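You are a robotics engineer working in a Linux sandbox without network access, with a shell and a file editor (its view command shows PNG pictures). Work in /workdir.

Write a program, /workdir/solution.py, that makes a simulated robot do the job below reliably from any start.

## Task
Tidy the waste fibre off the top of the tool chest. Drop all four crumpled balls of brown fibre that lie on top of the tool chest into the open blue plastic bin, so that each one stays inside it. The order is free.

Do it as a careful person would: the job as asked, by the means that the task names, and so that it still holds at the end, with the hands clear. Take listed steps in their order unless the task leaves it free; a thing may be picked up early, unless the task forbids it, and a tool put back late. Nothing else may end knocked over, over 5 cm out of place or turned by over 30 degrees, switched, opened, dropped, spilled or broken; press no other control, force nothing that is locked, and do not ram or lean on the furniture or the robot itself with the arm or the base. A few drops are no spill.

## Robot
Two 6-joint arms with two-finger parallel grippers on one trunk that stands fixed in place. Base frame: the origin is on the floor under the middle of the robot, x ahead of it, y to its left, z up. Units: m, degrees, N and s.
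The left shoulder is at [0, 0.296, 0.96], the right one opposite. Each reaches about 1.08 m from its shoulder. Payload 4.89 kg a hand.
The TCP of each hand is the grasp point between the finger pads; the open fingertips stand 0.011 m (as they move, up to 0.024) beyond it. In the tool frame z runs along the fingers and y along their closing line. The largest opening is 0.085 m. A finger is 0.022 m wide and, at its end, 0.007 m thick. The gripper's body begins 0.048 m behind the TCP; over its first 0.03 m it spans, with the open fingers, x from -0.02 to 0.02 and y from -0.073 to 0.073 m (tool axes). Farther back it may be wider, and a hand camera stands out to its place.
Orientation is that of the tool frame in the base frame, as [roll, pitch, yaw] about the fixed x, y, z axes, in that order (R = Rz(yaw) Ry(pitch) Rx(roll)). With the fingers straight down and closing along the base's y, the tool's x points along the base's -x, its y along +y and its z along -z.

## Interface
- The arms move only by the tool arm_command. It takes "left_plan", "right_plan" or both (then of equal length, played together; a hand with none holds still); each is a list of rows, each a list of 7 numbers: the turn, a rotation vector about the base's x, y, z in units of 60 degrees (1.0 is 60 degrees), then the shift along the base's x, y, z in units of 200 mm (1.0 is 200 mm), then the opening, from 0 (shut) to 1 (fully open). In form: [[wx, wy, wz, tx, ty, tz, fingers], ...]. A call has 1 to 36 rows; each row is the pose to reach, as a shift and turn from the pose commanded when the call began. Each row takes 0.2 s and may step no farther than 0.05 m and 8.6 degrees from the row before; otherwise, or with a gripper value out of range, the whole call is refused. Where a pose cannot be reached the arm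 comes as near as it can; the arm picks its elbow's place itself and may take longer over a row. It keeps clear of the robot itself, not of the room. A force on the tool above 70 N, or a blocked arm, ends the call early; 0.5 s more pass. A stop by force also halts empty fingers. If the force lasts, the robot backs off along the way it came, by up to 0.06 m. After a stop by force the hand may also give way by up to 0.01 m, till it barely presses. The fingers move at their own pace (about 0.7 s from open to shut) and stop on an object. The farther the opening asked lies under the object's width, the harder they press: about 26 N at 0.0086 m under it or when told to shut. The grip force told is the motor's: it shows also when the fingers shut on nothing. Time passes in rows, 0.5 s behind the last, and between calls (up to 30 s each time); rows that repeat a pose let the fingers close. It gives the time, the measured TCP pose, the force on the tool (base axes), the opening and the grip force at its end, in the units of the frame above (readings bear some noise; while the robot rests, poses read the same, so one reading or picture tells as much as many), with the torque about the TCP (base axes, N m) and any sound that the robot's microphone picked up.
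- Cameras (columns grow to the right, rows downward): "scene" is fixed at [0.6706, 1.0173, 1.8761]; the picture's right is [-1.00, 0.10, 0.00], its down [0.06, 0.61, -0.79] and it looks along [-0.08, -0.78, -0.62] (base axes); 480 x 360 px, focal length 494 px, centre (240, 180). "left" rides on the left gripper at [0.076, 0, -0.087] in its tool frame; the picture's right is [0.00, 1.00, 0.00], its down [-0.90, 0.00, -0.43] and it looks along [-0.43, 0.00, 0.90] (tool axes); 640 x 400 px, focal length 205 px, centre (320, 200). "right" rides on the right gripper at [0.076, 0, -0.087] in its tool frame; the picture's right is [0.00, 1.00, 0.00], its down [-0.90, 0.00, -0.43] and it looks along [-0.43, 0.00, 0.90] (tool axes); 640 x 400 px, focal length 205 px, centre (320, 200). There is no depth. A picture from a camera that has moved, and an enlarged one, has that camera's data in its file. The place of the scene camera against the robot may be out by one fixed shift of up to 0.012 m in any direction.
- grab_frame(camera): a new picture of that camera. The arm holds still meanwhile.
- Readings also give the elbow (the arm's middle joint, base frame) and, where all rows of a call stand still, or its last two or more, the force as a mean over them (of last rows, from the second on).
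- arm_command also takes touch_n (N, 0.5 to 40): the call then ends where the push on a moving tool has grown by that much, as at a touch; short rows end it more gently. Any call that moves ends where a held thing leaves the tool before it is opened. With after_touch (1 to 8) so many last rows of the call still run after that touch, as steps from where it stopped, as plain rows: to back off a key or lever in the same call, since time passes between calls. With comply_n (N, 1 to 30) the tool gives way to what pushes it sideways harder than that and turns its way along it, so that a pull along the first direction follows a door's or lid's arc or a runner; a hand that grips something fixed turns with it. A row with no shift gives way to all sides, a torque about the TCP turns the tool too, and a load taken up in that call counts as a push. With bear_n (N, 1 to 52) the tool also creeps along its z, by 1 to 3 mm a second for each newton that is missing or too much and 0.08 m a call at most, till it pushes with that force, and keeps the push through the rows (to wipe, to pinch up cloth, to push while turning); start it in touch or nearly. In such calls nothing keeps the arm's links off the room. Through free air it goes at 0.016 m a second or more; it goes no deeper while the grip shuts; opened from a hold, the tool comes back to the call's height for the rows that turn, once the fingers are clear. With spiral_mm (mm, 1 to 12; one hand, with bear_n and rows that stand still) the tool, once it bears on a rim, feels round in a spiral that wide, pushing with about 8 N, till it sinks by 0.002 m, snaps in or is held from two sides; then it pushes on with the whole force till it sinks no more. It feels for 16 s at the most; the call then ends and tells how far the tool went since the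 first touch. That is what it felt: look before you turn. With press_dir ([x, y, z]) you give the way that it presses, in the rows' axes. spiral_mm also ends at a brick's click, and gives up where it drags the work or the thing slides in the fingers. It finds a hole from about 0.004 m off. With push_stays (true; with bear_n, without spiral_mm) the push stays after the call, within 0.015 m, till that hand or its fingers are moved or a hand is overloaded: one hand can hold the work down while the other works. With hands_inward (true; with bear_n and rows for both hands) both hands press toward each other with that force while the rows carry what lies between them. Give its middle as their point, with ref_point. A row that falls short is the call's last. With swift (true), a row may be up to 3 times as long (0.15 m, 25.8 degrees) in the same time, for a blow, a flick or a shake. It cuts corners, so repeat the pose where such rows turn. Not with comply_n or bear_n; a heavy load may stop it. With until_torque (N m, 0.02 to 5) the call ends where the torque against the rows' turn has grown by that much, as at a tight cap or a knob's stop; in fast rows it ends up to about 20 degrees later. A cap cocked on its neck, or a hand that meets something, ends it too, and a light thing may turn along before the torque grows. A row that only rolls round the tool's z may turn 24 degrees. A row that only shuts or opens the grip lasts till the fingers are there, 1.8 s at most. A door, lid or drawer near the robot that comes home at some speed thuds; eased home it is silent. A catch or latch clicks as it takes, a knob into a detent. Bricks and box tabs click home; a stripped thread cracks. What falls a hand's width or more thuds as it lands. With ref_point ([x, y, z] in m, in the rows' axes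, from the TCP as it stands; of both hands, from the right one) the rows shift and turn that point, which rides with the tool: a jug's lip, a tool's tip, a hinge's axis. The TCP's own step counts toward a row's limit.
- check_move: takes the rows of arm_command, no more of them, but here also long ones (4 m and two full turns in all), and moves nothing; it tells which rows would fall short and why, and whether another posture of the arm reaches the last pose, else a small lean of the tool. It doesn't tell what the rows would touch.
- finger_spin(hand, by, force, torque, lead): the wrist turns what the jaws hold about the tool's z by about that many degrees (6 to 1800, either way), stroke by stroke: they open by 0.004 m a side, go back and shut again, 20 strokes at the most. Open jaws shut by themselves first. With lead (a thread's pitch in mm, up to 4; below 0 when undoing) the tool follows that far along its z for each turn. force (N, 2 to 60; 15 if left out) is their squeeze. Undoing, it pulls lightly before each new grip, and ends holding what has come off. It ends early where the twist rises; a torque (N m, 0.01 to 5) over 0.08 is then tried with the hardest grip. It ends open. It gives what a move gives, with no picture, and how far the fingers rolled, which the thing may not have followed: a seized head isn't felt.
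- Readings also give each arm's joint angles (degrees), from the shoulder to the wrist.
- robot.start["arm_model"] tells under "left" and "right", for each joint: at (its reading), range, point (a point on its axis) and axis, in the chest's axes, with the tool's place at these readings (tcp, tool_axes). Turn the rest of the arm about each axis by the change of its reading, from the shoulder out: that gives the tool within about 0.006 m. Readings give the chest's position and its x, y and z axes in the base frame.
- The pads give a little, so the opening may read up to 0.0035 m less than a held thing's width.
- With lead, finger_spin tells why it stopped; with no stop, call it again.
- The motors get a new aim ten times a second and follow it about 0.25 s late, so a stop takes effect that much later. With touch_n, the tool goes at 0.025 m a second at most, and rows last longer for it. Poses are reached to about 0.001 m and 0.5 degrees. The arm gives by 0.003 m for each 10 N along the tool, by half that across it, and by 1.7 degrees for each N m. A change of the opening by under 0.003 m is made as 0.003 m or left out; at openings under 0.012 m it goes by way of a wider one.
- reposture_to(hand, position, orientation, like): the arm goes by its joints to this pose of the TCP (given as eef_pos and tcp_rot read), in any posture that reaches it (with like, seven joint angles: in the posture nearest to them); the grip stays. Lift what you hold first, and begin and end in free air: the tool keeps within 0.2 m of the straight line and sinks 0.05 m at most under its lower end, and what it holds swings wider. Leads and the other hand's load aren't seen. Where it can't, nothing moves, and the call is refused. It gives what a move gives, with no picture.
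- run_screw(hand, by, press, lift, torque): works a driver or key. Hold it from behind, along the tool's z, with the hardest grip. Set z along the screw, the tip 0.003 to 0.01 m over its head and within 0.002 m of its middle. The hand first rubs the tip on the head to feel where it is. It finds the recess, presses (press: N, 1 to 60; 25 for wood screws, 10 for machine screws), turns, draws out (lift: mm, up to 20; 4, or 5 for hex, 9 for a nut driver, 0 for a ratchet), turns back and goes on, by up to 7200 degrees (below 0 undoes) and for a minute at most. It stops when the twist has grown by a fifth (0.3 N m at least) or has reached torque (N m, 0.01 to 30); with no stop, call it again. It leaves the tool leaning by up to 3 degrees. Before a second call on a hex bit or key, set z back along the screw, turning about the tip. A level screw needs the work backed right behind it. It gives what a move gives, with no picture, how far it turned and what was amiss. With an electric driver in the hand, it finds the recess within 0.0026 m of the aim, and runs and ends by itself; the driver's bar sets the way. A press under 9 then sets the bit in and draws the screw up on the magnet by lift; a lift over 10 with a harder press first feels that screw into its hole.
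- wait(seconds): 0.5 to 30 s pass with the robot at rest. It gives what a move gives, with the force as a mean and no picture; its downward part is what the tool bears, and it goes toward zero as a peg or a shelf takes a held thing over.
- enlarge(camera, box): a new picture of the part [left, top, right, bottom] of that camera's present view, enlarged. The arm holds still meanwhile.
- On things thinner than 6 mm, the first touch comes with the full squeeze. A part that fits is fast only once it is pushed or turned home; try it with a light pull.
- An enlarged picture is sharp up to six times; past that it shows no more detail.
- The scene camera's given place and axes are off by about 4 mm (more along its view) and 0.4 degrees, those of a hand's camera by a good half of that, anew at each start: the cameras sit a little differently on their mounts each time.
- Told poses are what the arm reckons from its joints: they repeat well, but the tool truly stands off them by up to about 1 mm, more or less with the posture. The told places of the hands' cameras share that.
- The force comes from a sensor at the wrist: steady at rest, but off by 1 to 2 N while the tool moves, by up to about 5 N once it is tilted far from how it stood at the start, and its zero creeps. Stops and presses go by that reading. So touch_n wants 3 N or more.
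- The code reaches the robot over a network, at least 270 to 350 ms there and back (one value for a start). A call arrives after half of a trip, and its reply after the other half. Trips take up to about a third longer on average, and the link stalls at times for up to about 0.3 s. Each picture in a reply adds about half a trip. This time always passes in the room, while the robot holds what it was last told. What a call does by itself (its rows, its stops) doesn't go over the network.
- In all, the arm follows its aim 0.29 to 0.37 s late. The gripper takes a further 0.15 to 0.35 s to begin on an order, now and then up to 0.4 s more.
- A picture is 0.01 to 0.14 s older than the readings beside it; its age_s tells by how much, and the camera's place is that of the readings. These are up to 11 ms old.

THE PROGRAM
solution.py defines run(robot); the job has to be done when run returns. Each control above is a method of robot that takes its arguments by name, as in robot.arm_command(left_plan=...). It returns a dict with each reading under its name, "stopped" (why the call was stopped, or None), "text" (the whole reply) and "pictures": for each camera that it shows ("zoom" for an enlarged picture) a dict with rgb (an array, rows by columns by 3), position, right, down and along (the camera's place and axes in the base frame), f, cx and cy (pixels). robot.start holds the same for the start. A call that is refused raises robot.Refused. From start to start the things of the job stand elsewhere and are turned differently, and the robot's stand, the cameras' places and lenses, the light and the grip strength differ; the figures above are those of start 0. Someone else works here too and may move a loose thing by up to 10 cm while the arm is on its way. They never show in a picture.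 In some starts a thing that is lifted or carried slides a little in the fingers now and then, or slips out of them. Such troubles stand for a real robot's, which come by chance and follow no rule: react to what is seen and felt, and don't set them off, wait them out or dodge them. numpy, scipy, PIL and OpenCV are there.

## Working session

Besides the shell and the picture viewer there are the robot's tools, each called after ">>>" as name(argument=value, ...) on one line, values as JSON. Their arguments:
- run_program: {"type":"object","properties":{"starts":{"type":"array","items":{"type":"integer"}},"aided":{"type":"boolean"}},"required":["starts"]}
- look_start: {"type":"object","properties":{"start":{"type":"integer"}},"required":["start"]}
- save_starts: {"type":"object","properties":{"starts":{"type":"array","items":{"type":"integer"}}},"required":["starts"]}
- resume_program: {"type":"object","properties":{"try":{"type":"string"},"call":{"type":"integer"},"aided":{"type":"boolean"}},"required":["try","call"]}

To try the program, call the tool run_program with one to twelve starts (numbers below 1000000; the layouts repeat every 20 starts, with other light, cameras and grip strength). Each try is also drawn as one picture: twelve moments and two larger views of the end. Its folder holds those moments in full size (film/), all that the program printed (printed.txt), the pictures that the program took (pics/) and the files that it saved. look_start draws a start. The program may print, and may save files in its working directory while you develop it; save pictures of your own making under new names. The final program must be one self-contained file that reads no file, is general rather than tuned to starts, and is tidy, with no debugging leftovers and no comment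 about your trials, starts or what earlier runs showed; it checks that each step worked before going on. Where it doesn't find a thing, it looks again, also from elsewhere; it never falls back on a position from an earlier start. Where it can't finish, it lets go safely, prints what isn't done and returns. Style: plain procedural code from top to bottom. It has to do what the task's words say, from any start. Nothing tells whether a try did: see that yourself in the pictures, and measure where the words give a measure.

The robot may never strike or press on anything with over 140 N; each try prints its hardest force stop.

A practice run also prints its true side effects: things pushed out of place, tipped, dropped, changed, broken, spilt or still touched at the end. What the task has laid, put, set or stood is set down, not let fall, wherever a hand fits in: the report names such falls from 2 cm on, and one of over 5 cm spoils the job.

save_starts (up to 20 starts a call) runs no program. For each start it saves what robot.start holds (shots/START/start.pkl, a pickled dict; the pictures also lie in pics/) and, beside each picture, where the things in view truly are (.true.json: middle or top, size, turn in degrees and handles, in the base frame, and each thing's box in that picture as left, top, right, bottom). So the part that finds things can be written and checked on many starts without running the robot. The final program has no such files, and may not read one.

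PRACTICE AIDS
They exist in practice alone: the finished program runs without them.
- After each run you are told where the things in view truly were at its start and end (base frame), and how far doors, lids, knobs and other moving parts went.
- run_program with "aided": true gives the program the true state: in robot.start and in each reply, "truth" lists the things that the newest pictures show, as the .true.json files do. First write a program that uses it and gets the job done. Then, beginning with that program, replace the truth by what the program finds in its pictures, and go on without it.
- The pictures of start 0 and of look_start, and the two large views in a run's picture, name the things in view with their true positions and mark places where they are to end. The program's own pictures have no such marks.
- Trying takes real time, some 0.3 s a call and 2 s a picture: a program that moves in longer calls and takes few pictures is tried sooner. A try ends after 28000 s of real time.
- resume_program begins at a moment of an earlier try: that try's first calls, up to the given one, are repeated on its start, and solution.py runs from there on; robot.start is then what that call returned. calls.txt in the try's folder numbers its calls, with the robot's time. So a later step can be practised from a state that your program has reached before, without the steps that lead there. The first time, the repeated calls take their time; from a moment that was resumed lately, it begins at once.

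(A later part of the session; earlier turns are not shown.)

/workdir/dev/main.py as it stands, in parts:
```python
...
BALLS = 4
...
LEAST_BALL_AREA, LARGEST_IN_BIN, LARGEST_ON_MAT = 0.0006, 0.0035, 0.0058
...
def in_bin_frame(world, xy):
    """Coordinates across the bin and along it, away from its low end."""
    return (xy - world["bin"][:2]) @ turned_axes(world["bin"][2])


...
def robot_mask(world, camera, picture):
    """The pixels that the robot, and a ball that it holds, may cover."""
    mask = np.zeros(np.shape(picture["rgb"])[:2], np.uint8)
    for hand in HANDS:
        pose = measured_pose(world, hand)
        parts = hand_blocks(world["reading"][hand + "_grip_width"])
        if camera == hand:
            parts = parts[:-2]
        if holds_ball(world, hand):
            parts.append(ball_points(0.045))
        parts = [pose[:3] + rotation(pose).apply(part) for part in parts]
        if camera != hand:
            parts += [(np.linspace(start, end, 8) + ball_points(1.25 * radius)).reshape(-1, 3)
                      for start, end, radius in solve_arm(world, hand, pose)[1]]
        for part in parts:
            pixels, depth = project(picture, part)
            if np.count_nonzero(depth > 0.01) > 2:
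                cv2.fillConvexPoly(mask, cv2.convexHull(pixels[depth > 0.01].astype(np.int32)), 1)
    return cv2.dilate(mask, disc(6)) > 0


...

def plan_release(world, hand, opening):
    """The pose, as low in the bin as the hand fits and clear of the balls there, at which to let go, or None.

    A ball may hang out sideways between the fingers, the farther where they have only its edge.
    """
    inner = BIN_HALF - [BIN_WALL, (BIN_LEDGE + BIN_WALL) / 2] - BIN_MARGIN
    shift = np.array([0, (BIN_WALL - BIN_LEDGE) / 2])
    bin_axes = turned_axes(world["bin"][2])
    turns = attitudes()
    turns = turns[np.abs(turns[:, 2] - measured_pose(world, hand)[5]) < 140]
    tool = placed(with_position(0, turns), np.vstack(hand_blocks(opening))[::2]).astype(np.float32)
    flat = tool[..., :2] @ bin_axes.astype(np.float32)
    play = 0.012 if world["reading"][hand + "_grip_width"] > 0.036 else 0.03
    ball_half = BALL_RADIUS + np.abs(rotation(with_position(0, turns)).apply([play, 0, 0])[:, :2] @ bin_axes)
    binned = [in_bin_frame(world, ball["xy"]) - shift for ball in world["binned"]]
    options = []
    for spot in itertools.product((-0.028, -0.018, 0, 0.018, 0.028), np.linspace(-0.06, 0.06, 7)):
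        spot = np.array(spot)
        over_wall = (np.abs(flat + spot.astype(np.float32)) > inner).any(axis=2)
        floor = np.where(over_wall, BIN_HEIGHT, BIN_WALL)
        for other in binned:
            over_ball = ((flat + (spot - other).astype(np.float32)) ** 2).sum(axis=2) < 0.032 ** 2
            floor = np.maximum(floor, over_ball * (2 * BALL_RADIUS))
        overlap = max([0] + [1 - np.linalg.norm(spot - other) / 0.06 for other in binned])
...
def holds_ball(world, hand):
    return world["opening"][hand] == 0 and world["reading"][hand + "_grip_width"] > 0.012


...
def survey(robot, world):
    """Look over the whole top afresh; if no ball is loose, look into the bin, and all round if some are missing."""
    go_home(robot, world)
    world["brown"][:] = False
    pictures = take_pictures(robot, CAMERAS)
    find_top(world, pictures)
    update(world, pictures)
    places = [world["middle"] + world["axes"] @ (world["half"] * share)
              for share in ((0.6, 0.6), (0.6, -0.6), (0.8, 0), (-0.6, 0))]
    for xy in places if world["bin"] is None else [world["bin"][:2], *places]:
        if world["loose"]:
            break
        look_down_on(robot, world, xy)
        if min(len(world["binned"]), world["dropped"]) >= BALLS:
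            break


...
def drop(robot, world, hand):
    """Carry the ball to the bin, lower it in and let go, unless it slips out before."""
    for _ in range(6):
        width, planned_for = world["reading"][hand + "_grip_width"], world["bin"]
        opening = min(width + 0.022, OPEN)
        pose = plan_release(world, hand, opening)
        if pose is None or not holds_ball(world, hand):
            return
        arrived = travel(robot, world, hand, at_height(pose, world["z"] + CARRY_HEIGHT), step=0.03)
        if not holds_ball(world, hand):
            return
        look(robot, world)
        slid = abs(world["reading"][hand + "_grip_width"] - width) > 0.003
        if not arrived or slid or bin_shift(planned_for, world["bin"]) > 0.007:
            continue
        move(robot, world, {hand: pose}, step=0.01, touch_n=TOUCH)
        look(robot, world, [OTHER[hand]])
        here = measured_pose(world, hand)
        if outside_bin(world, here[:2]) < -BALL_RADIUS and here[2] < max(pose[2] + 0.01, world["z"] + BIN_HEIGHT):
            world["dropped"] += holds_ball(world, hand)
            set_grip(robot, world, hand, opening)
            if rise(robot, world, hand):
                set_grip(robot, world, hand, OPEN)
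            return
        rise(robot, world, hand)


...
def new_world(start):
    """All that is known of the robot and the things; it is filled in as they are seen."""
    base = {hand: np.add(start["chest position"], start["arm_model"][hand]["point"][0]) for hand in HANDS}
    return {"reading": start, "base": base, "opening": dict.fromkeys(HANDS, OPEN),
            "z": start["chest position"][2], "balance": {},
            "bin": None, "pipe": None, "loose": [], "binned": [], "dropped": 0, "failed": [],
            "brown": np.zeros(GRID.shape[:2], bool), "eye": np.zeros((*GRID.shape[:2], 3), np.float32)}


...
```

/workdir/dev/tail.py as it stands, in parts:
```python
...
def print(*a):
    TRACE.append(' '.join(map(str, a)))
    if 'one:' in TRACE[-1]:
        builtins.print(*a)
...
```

View /workdir/runs/011_start2619/film.png

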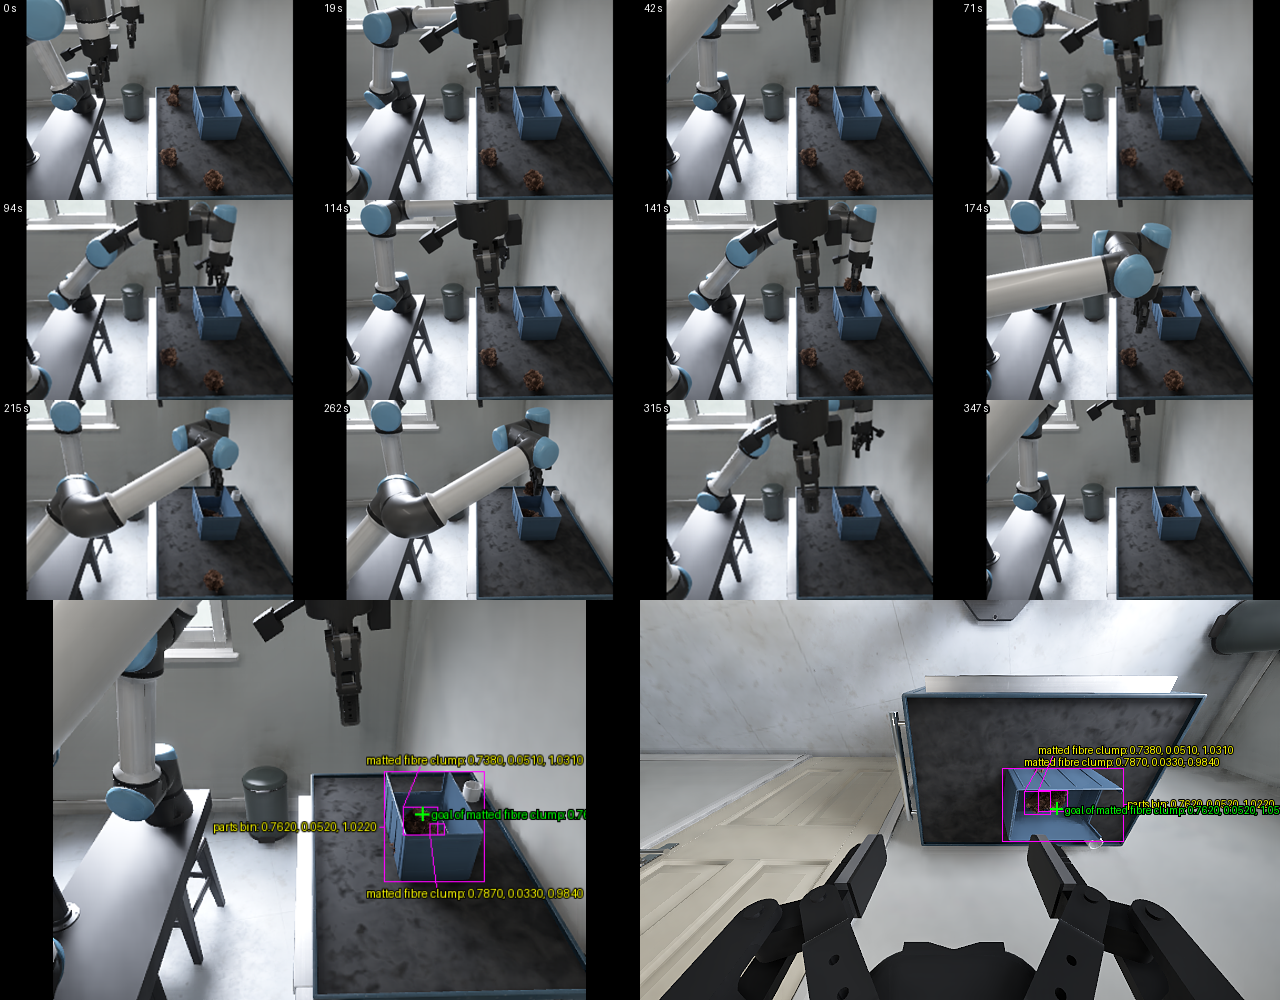

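View /workdir/dev/x.png

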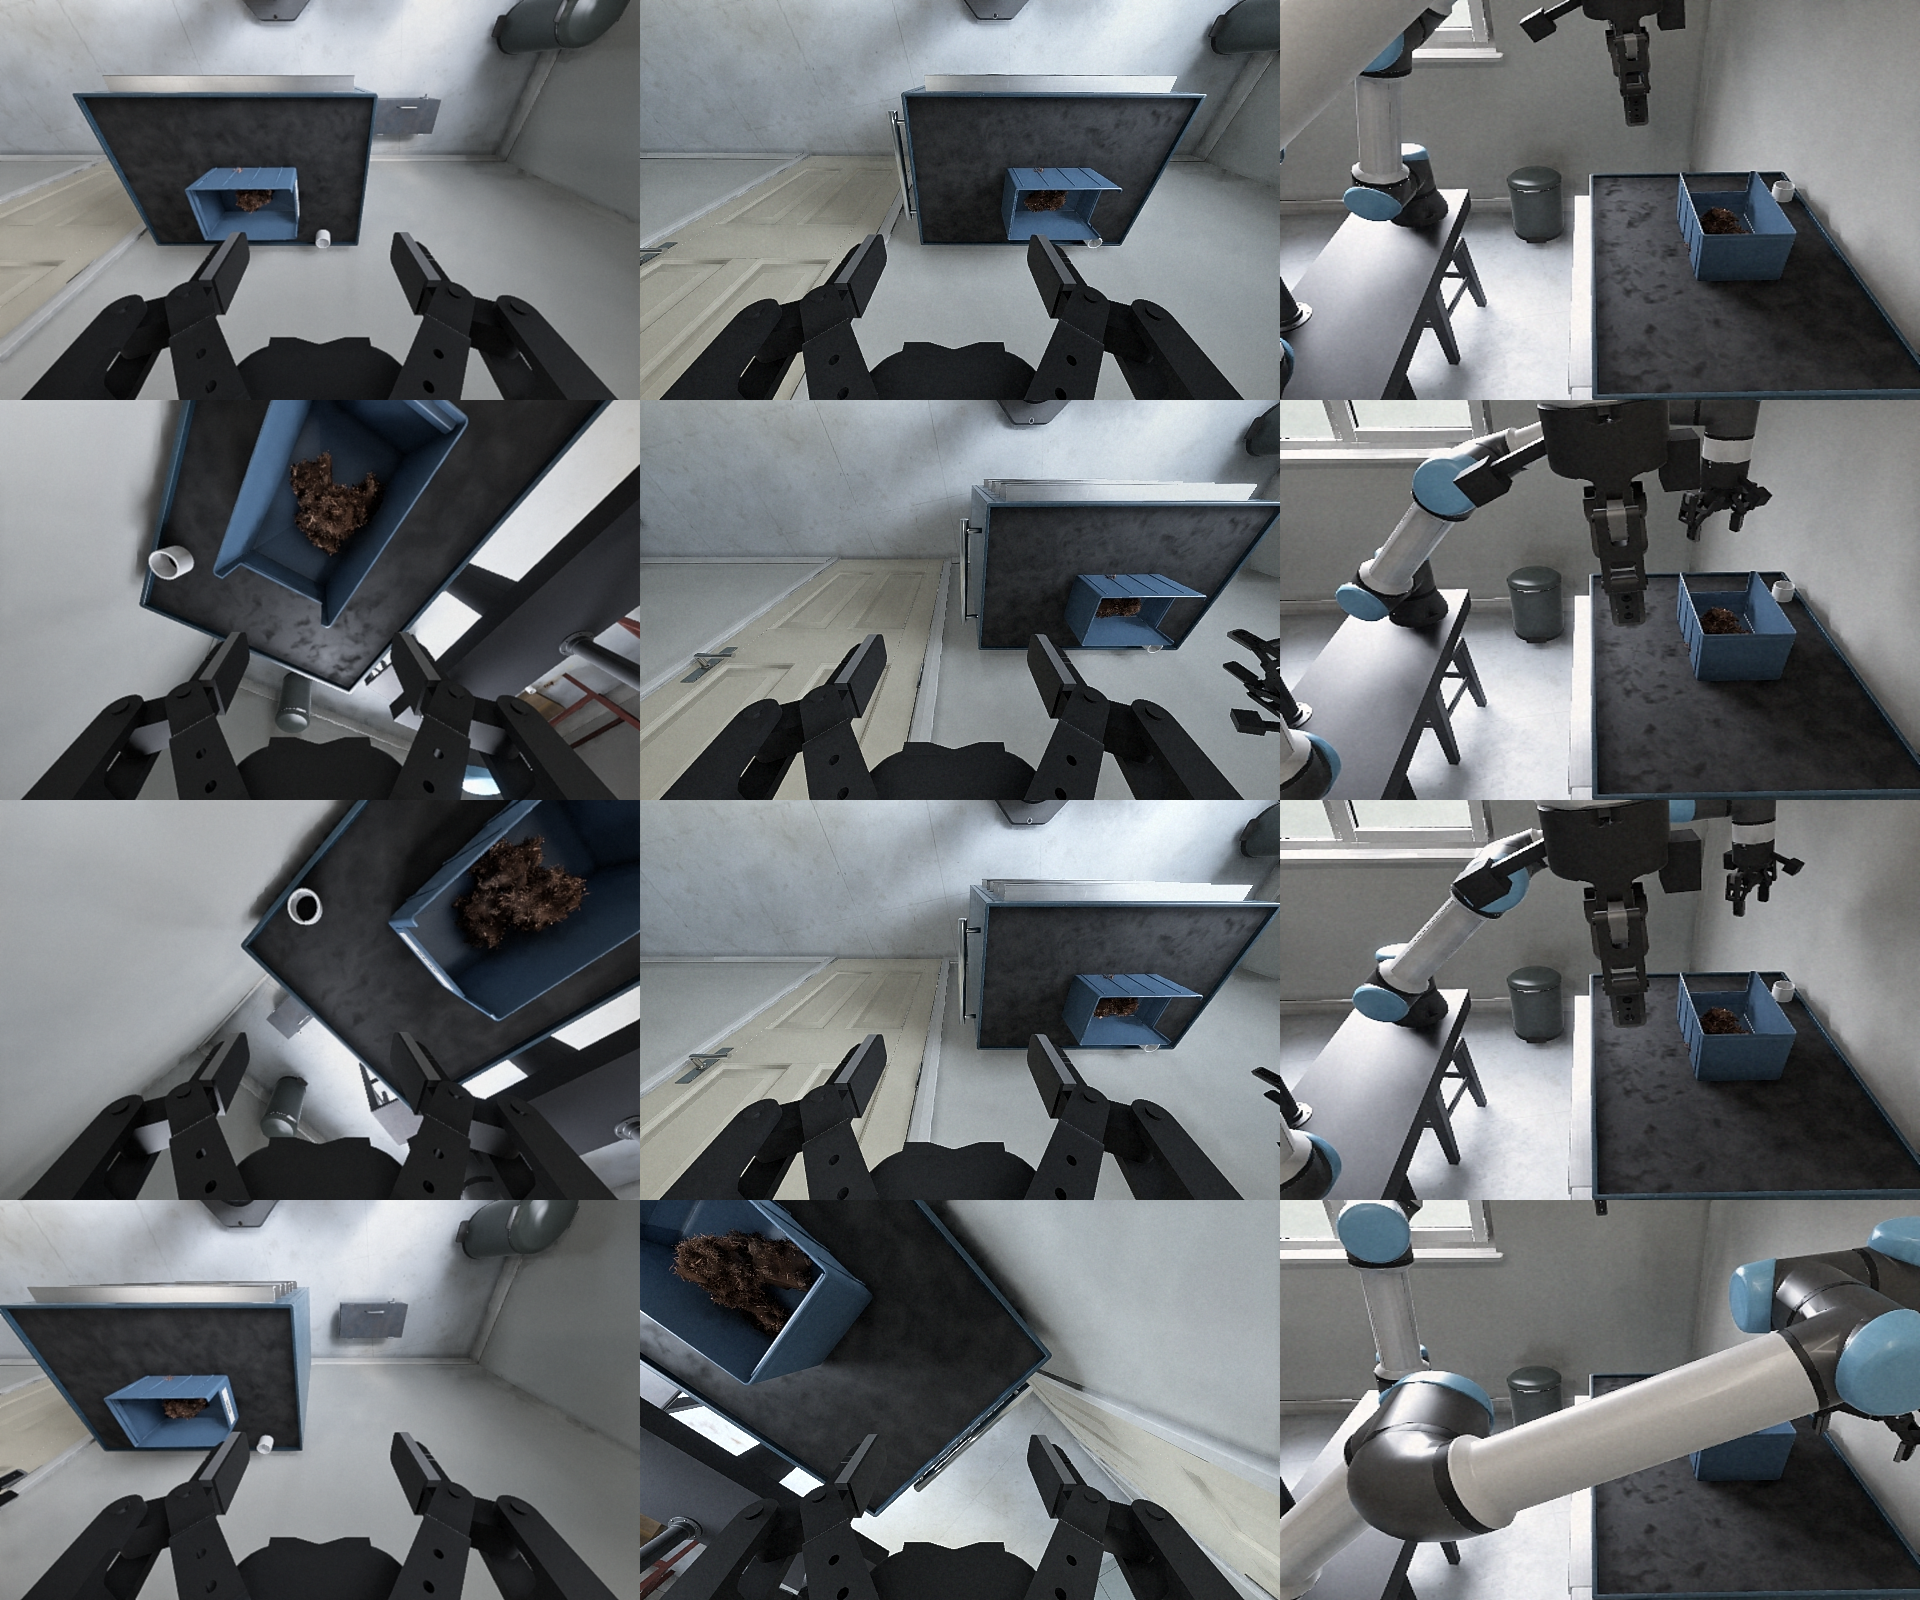

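```bash
cd /workdir && grep -B14 -A8 "pick -> False" runs/011_start2316/trace.txt | cut -c1-250; python - <<'E'
import pickle,numpy as np,cv2
L=pickle.load(open('runs/011_start2316/log.pkl','rb'))
ims=[]
for l in L[16:20]:
    row=[cv2.resize(l['pics'][c]['rgb'],(640,400)) if c in l['pics'] else np.zeros((400,640,3),np.uint8) for c in ('left','right','scene')]
    ims.append(np.hstack(row))
cv2.imwrite('dev/x.png',np.vstack(ims)[...,::-1])
E
```

```text
plan_grasp -> hand=right pose=[  0.625  -0.173   0.988   0.      0.    -30.   ] opening=0.085 cost=33.963 room=0.025 0.3s
   cmd t=167.7 l [ 0.54   0.42   1.401  0.08  -5.9   -0.195] w=0.0851 F=[-0.4, 0.0, -0.2]  
   cmd t=170.9 r [  0.625  -0.173   1.154  -0.      0.    -30.   ] w=0.0851 F=[0.1, 0.8, -0.3]  
 look#16 lrs bin [  0.584   0.024 292.   ]  pipe [0.792 0.221] loose [ 0.726 -0.184]a38 [ 0.627 -0.173]a37 binned a25 a19 a10 0.5s
plan_grasp -> hand=right pose=[  0.627  -0.173   0.988   0.      0.    -45.   ] opening=0.085 cost=32.721 room=0.025 0.1s
   cmd t=174.5 r [  0.627  -0.172   1.155   0.     -0.    -45.3  ] w=0.0851 F=[0.3, 0.4, -0.3]  
   cmd t=179.7 r [  0.627  -0.173   1.052  -0.071   0.07  -44.7  ] w=0.0851 F=[-0.2, 0.6, 0.1]  
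 look#17 lr bin [  0.584   0.024 292.   ]  pipe [0.792 0.221] loose [ 0.721 -0.194]a29 [ 0.627 -0.173]a37 binned a23 a19 a11 0.5s
   cmd t=185.1 r [  0.627  -0.173   0.988  -0.071   0.07  -44.7  ] w=0.0851 F=[0.2, 0.1, 0.3]  
 look#18 r bin [  0.584   0.024 292.   ]  pipe [0.792 0.221] loose [ 0.628 -0.172]a40 [ 0.721 -0.193]a28 binned a23 a19 a11 0.2s
reach_in -> True 0.7s
   cmd t=190.8 r [  0.627  -0.173   0.988  -0.07    0.071 -45.2  ] w=0.0 F=[0.1, 0.5, -0.3]  
   cmd t=193.4 r [  0.627  -0.173   0.988  -0.07    0.071 -45.2  ] w=0.0851 F=[0.2, 0.6, -0.3]  
   cmd t=196.7 r [  0.627  -0.173   1.154   0.     -0.    -45.2  ] w=0.0851 F=[0.4, 1.0, 0.0]  
pick -> False 1.3s
   cmd t=199.8 r [ 0.56  -0.19   1.4    0.09  -6.1   -0.095] w=0.0851 F=[0.0, 0.5, -1.0]  
   cmd t=202.7 l [ 0.56   0.231  1.4   -0.079 -6.     0.195] w=0.0851 F=[-0.5, 0.7, -0.2]  
find_top -> 0.9694565848008486 0.2s
 look#19 lrs bin [  0.584   0.021 292.   ]  pipe [0.789 0.225] loose [ 0.724 -0.183]a36 [ 0.574 -0.106]a35 binned a28 a14 0.5s
plan_grasp -> hand=right pose=[ 0.724 -0.183  0.988  0.     0.    15.   ] opening=0.085 cost=35.774 room=0.025 0.3s
plan_grasp -> hand=right pose=[  0.574  -0.106   0.988  20.785  12.    120.   ] opening=0.085 cost=43.277 room=0.016 1.8s
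   cmd t=209.6 l [ 0.539  0.42   1.399 -0.311 -5.999 -0.116] w=0.0851 F=[-0.3, -0.4, -0.2]  
   cmd t=213.2 r [ 0.724 -0.183  1.154 -0.193 -0.052 15.2  ] w=0.0851 F=[-0.2, -0.3, 0.1]  
```

View /workdir/dev/x.png

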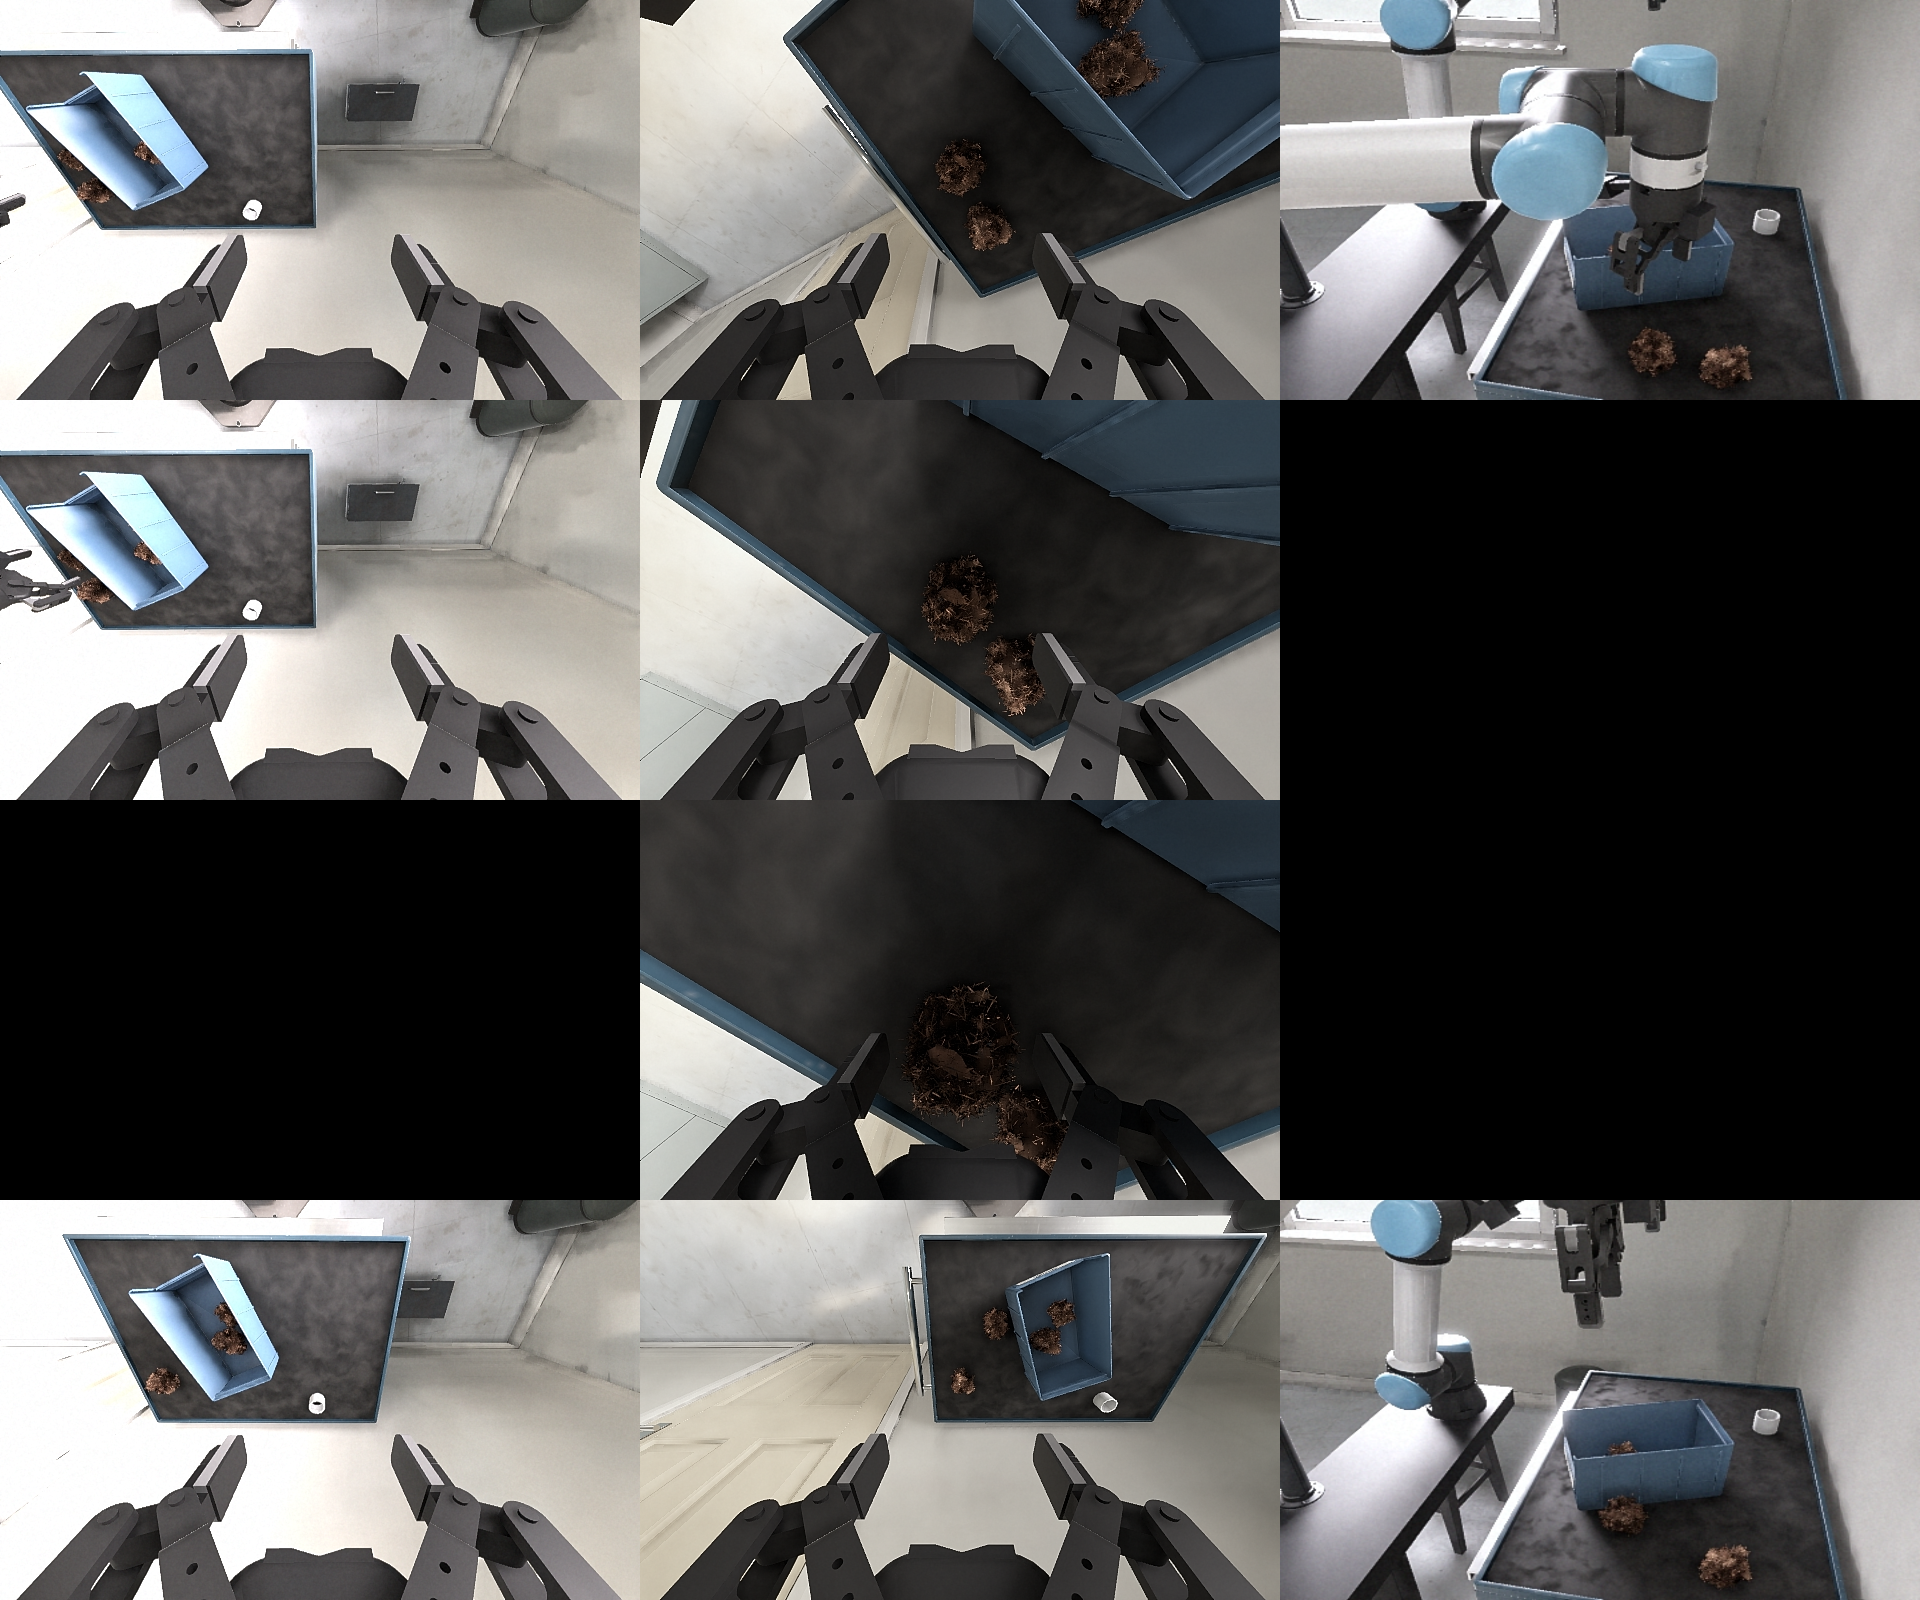

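```bash
cd /workdir && grep -n "" runs/011_start2316/calls.txt | sed -n 1,3p; awk '{print}' runs/011_start2316/calls.txt | grep -E " 1(7[5-9]|8[0-9]|9[0-9])\." | cut -c1-200
```

```text
1:1 3.0 s arm_command
2:2 3.3 s grab_frame
3:3 3.7 s grab_frame
87 179.7 s arm_command
88 180.0 s grab_frame
89 180.4 s grab_frame
90 185.1 s arm_command
91 185.4 s grab_frame
92 190.8 s arm_command
93 193.4 s arm_command
94 196.7 s arm_command
95 199.8 s arm_command
```

```bash
cd /workdir && cat > solution.py <<'E'
import numpy as np
def run(robot):
    def balls(r):
        return [(np.round(t['centre'], 4).tolist(), round(t['yaw'])) for t in r.get('truth', []) if 'clump' in t['name'] and t['centre'][1] < -0.08]
    print(robot.start['right_eef_pos'], balls(robot.grab_frame(camera='right')))
    for w in [*np.arange(0.064, 0.03, -0.004), 0]:
        r = robot.arm_command(right_plan=[[0, 0, 0, 0, 0, 0, w / 0.085]] * 2)
        print(round(w, 3), r['t'], r['right_grip_width'], r['right_gripper_force'], r['right_force'], r['stopped'], balls(robot.grab_frame(camera='right')))
E
```

```text
(no output)
```

>>> resume_program(try="011_start2316", call=91, aided=true)

```text
start 2316: the program ran to its end; ended at 207 s after 21 calls; force stops 0; side effects: none; picture: runs/012_start2316/film.png
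truly, at the start (base frame, m): matted fibre clump middle [0.72, -0.186, 0.987], turned -82.0 degrees; parts bin middle [0.584, 0.018, 1.022], turned -68.0 degrees; matted fibre clump middle [0.626, -0.168, 0.985], turned -115.0 degrees; matted fibre clump middle [0.512, 0.23, 0.982], turned -138.0 degrees; matted fibre clump middle [0.603, 0.245, 0.985], turned -166.0 degrees
truly, at the end (base frame, m): matted fibre clump middle [0.72, -0.186, 0.987], turned -82.0 degrees; parts bin middle [0.584, 0.018, 1.022], turned -68.0 degrees; matted fibre clump middle [0.591, -0.135, 0.985], turned -139.0 degrees; matted fibre clump middle [0.612, 0.019, 0.986], turned -112.0 degrees; matted fibre clump middle [0.548, 0.034, 0.989], turned 153.0 degrees; top tool chest drawer middle [0.541, 0.07, 0.872], slid to 0.0 (shut 0.0, open 0.375); second tool chest drawer middle [0.541, 0.07, 0.779], slid to 0.0 (shut 0.0, open 0.375); third tool chest drawer middle [0.541, 0.07, 0.685], slid to 0.0 (shut 0.0, open 0.375); pipe offcut middle [0.79, 0.225, 0.98], turned 90.0 degrees
truly, parts that move: top tool chest drawer slides from 0 (shut) to 375 (open) mm: 0 at the start, 0 to 0 on the way, 0 at the end; second tool chest drawer slides from 0 (shut) to 375 (open) mm: 0 at the start, 0 to 0 on the way, 0 at the end; third tool chest drawer slides from 0 (shut) to 375 (open) mm: 0 at the start, 0 to 0 on the way, 0 at the end; fourth tool chest drawer slides from 0 (shut) to 375 (open) mm: 0 at the start, 0 to 0 on the way, 0 at the end
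[0.6269, -0.1735, 0.9877] [([0.72, -0.186, 0.987], -82), ([0.626, -0.168, 0.985], -115)]
0.064 187.7 0.0638 0.0 [0.3, 0.5, 0.0] None [([0.72, -0.186, 0.987], -82), ([0.626, -0.168, 0.985], -115)]
0.06 190.1 0.06 0.1 [0.4, 0.3, 0.1] None [([0.72, -0.186, 0.987], -82), ([0.626, -0.168, 0.985], -115)]
0.056 191.9 0.0559 0.0 [0.4, 0.5, 0.2] None [([0.72, -0.186, 0.987], -82), ([0.625, -0.169, 0.985], -115)]
0.052 193.6 0.0532 1.9 [0.2, 0.2, 0.0] None [([0.72, -0.186, 0.987], -82), ([0.625, -0.17, 0.985], -115)]
0.048 195.6 0.0532 22.2 [0.3, 0.3, 0.7] None [([0.72, -0.186, 0.987], -82), ([0.625, -0.17, 0.985], -115)]
0.044 197.2 0.0414 0.1 [0.6, 0.8, 0.6] stopped in row 2 (right hand): the held thing left the tool; the commanded pose is now the measured one [([0.72, -0.186, 0.987], -82), ([0.591, -0.135, 0.985], -139)]
0.04 199.6 0.0395 0.1 [0.8, 0.9, 0.3] None [([0.72, -0.186, 0.987], -82), ([0.591, -0.135, 0.985], -139)]
0.036 201.4 0.0357 0.0 [0.7, 1.1, 0.2] None [([0.72, -0.186, 0.987], -82), ([0.591, -0.135, 0.985], -139)]
0.032 203.8 0.0315 0.0 [0.6, 1.0, 0.5] None [([0.72, -0.186, 0.987], -82), ([0.591, -0.135, 0.985], -139)]
0 206.2 0.0 36.2 [1.0, 0.9, 0.3] None [([0.72, -0.186, 0.987], -82), ([0.591, -0.135, 0.985], -139)]
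```

```bash
cd /workdir && python - <<'E'
s=open('dev/main.py').read()
s=s.replace('''        if min(len(world["binned"]), world["dropped"]) >= BALLS:
''','''        if min(len(world["binned"]), len(world["dropped"])) >= BALLS:
''')
s=s.replace('''            world["dropped"] += holds_ball(world, hand)
''','''            if holds_ball(world, hand):
                world["dropped"].append(here[:2])
''')
s=s.replace('''"dropped": 0,''','''"dropped": [],''')
s=s.replace('''    binned = [in_bin_frame(world, ball["xy"]) - shift for ball in world["binned"]]
''','''    binned = [in_bin_frame(world, xy) - shift for xy in taken_places(world)]
''')
s=s.replace('''def plan_release(world, hand, opening):''','''def taken_places(world):
    """Where balls are seen in the bin, and where they were let go if its walls hide some of them."""
    seen = [ball["xy"] for ball in world["binned"] if ball["area"] > 2 * LEAST_BALL_AREA]
    return seen if len(seen) >= len(world["dropped"]) else seen + world["dropped"]


def plan_release(world, hand, opening):''')
open('dev/main.py','w').write(s)
E
cat dev/moved.py; cat dev/main.py dev/tail.py > solution.py; python -m py_compile solution.py
```

```text
import pickle,sys,glob,re,numpy as np
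sys.path.insert(0,'dev')
import main as S
np.set_printoptions(precision=3,suppress=True,linewidth=200)
for d in sorted(sum((glob.glob(p+'*') for p in sys.argv[1:]),[])):
    L=pickle.load(open(d+'/log.pkl','rb')); known=[]
    for i,l in enumerate(L):
        tb=[t for t in l['truth'] if t['name']=='parts bin']
        for t in l['truth']:
            c=np.array(t['centre'])
            if 'drawer' in t['name']: continue
            if 'clump' in t['name']:
                if min(np.linalg.norm(c-l['world']['reading'][h+'_eef_pos']) for h in S.HANDS if S.holds_ball(l['world'],h) or True)<0.06 and any(S.holds_ball(l['world'],h) for h in S.HANDS): continue
                b=np.array([*tb[0]['centre'][:2],tb[0]['yaw']]) if tb else l['world']['bin']
                if b is not None and S.outside_bin({'bin':b},c[:2])<0: continue
            if not any(n==t['name'] and np.linalg.norm(c-k)<0.004 for n,k in known):
                if i>0: print(d,'look',i,t['name'],c,'nearest before',min((np.linalg.norm(c-k) for n,k in known if n==t['name']),default=None))
                known.append((t['name'],c))
```

```bash
cd /workdir && cat > dev/moved2.py <<'E'
import sys,re,glob,numpy as np
for d in sorted(sum((glob.glob(p+'*') for p in sys.argv[1:]),[])):
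    L=open(d+'/trace.txt').read().split('\n'); known=None; b0=None
    for i,l in enumerate(L):
        if l.startswith(' look#') and L[i-1].startswith('find_top'):
            P=np.array([m.split() for m in re.findall(r'\[([^\]]*)\]',l.split('loose')[1].split('binned')[0])],float).reshape(-1,2)
            b=np.array(re.search(r'bin \[(.*?)\]',l)[1].split(),float)
            if known is not None:
                for p in P:
                    dd=np.linalg.norm(known-p,axis=1).min() if len(known) else 1
                    if dd>0.02: print(d,l.split()[0],'ball',p,'%.3f'%dd)
                if np.linalg.norm(b[:2]-b0[:2])>0.009: print(d,l.split()[0],'bin',b0,b)
            known=P; b0=b
E
python dev/moved2.py runs/009_ runs/011_
```

```text
runs/011_start2316 look#19 ball [ 0.574 -0.106] 0.084
```

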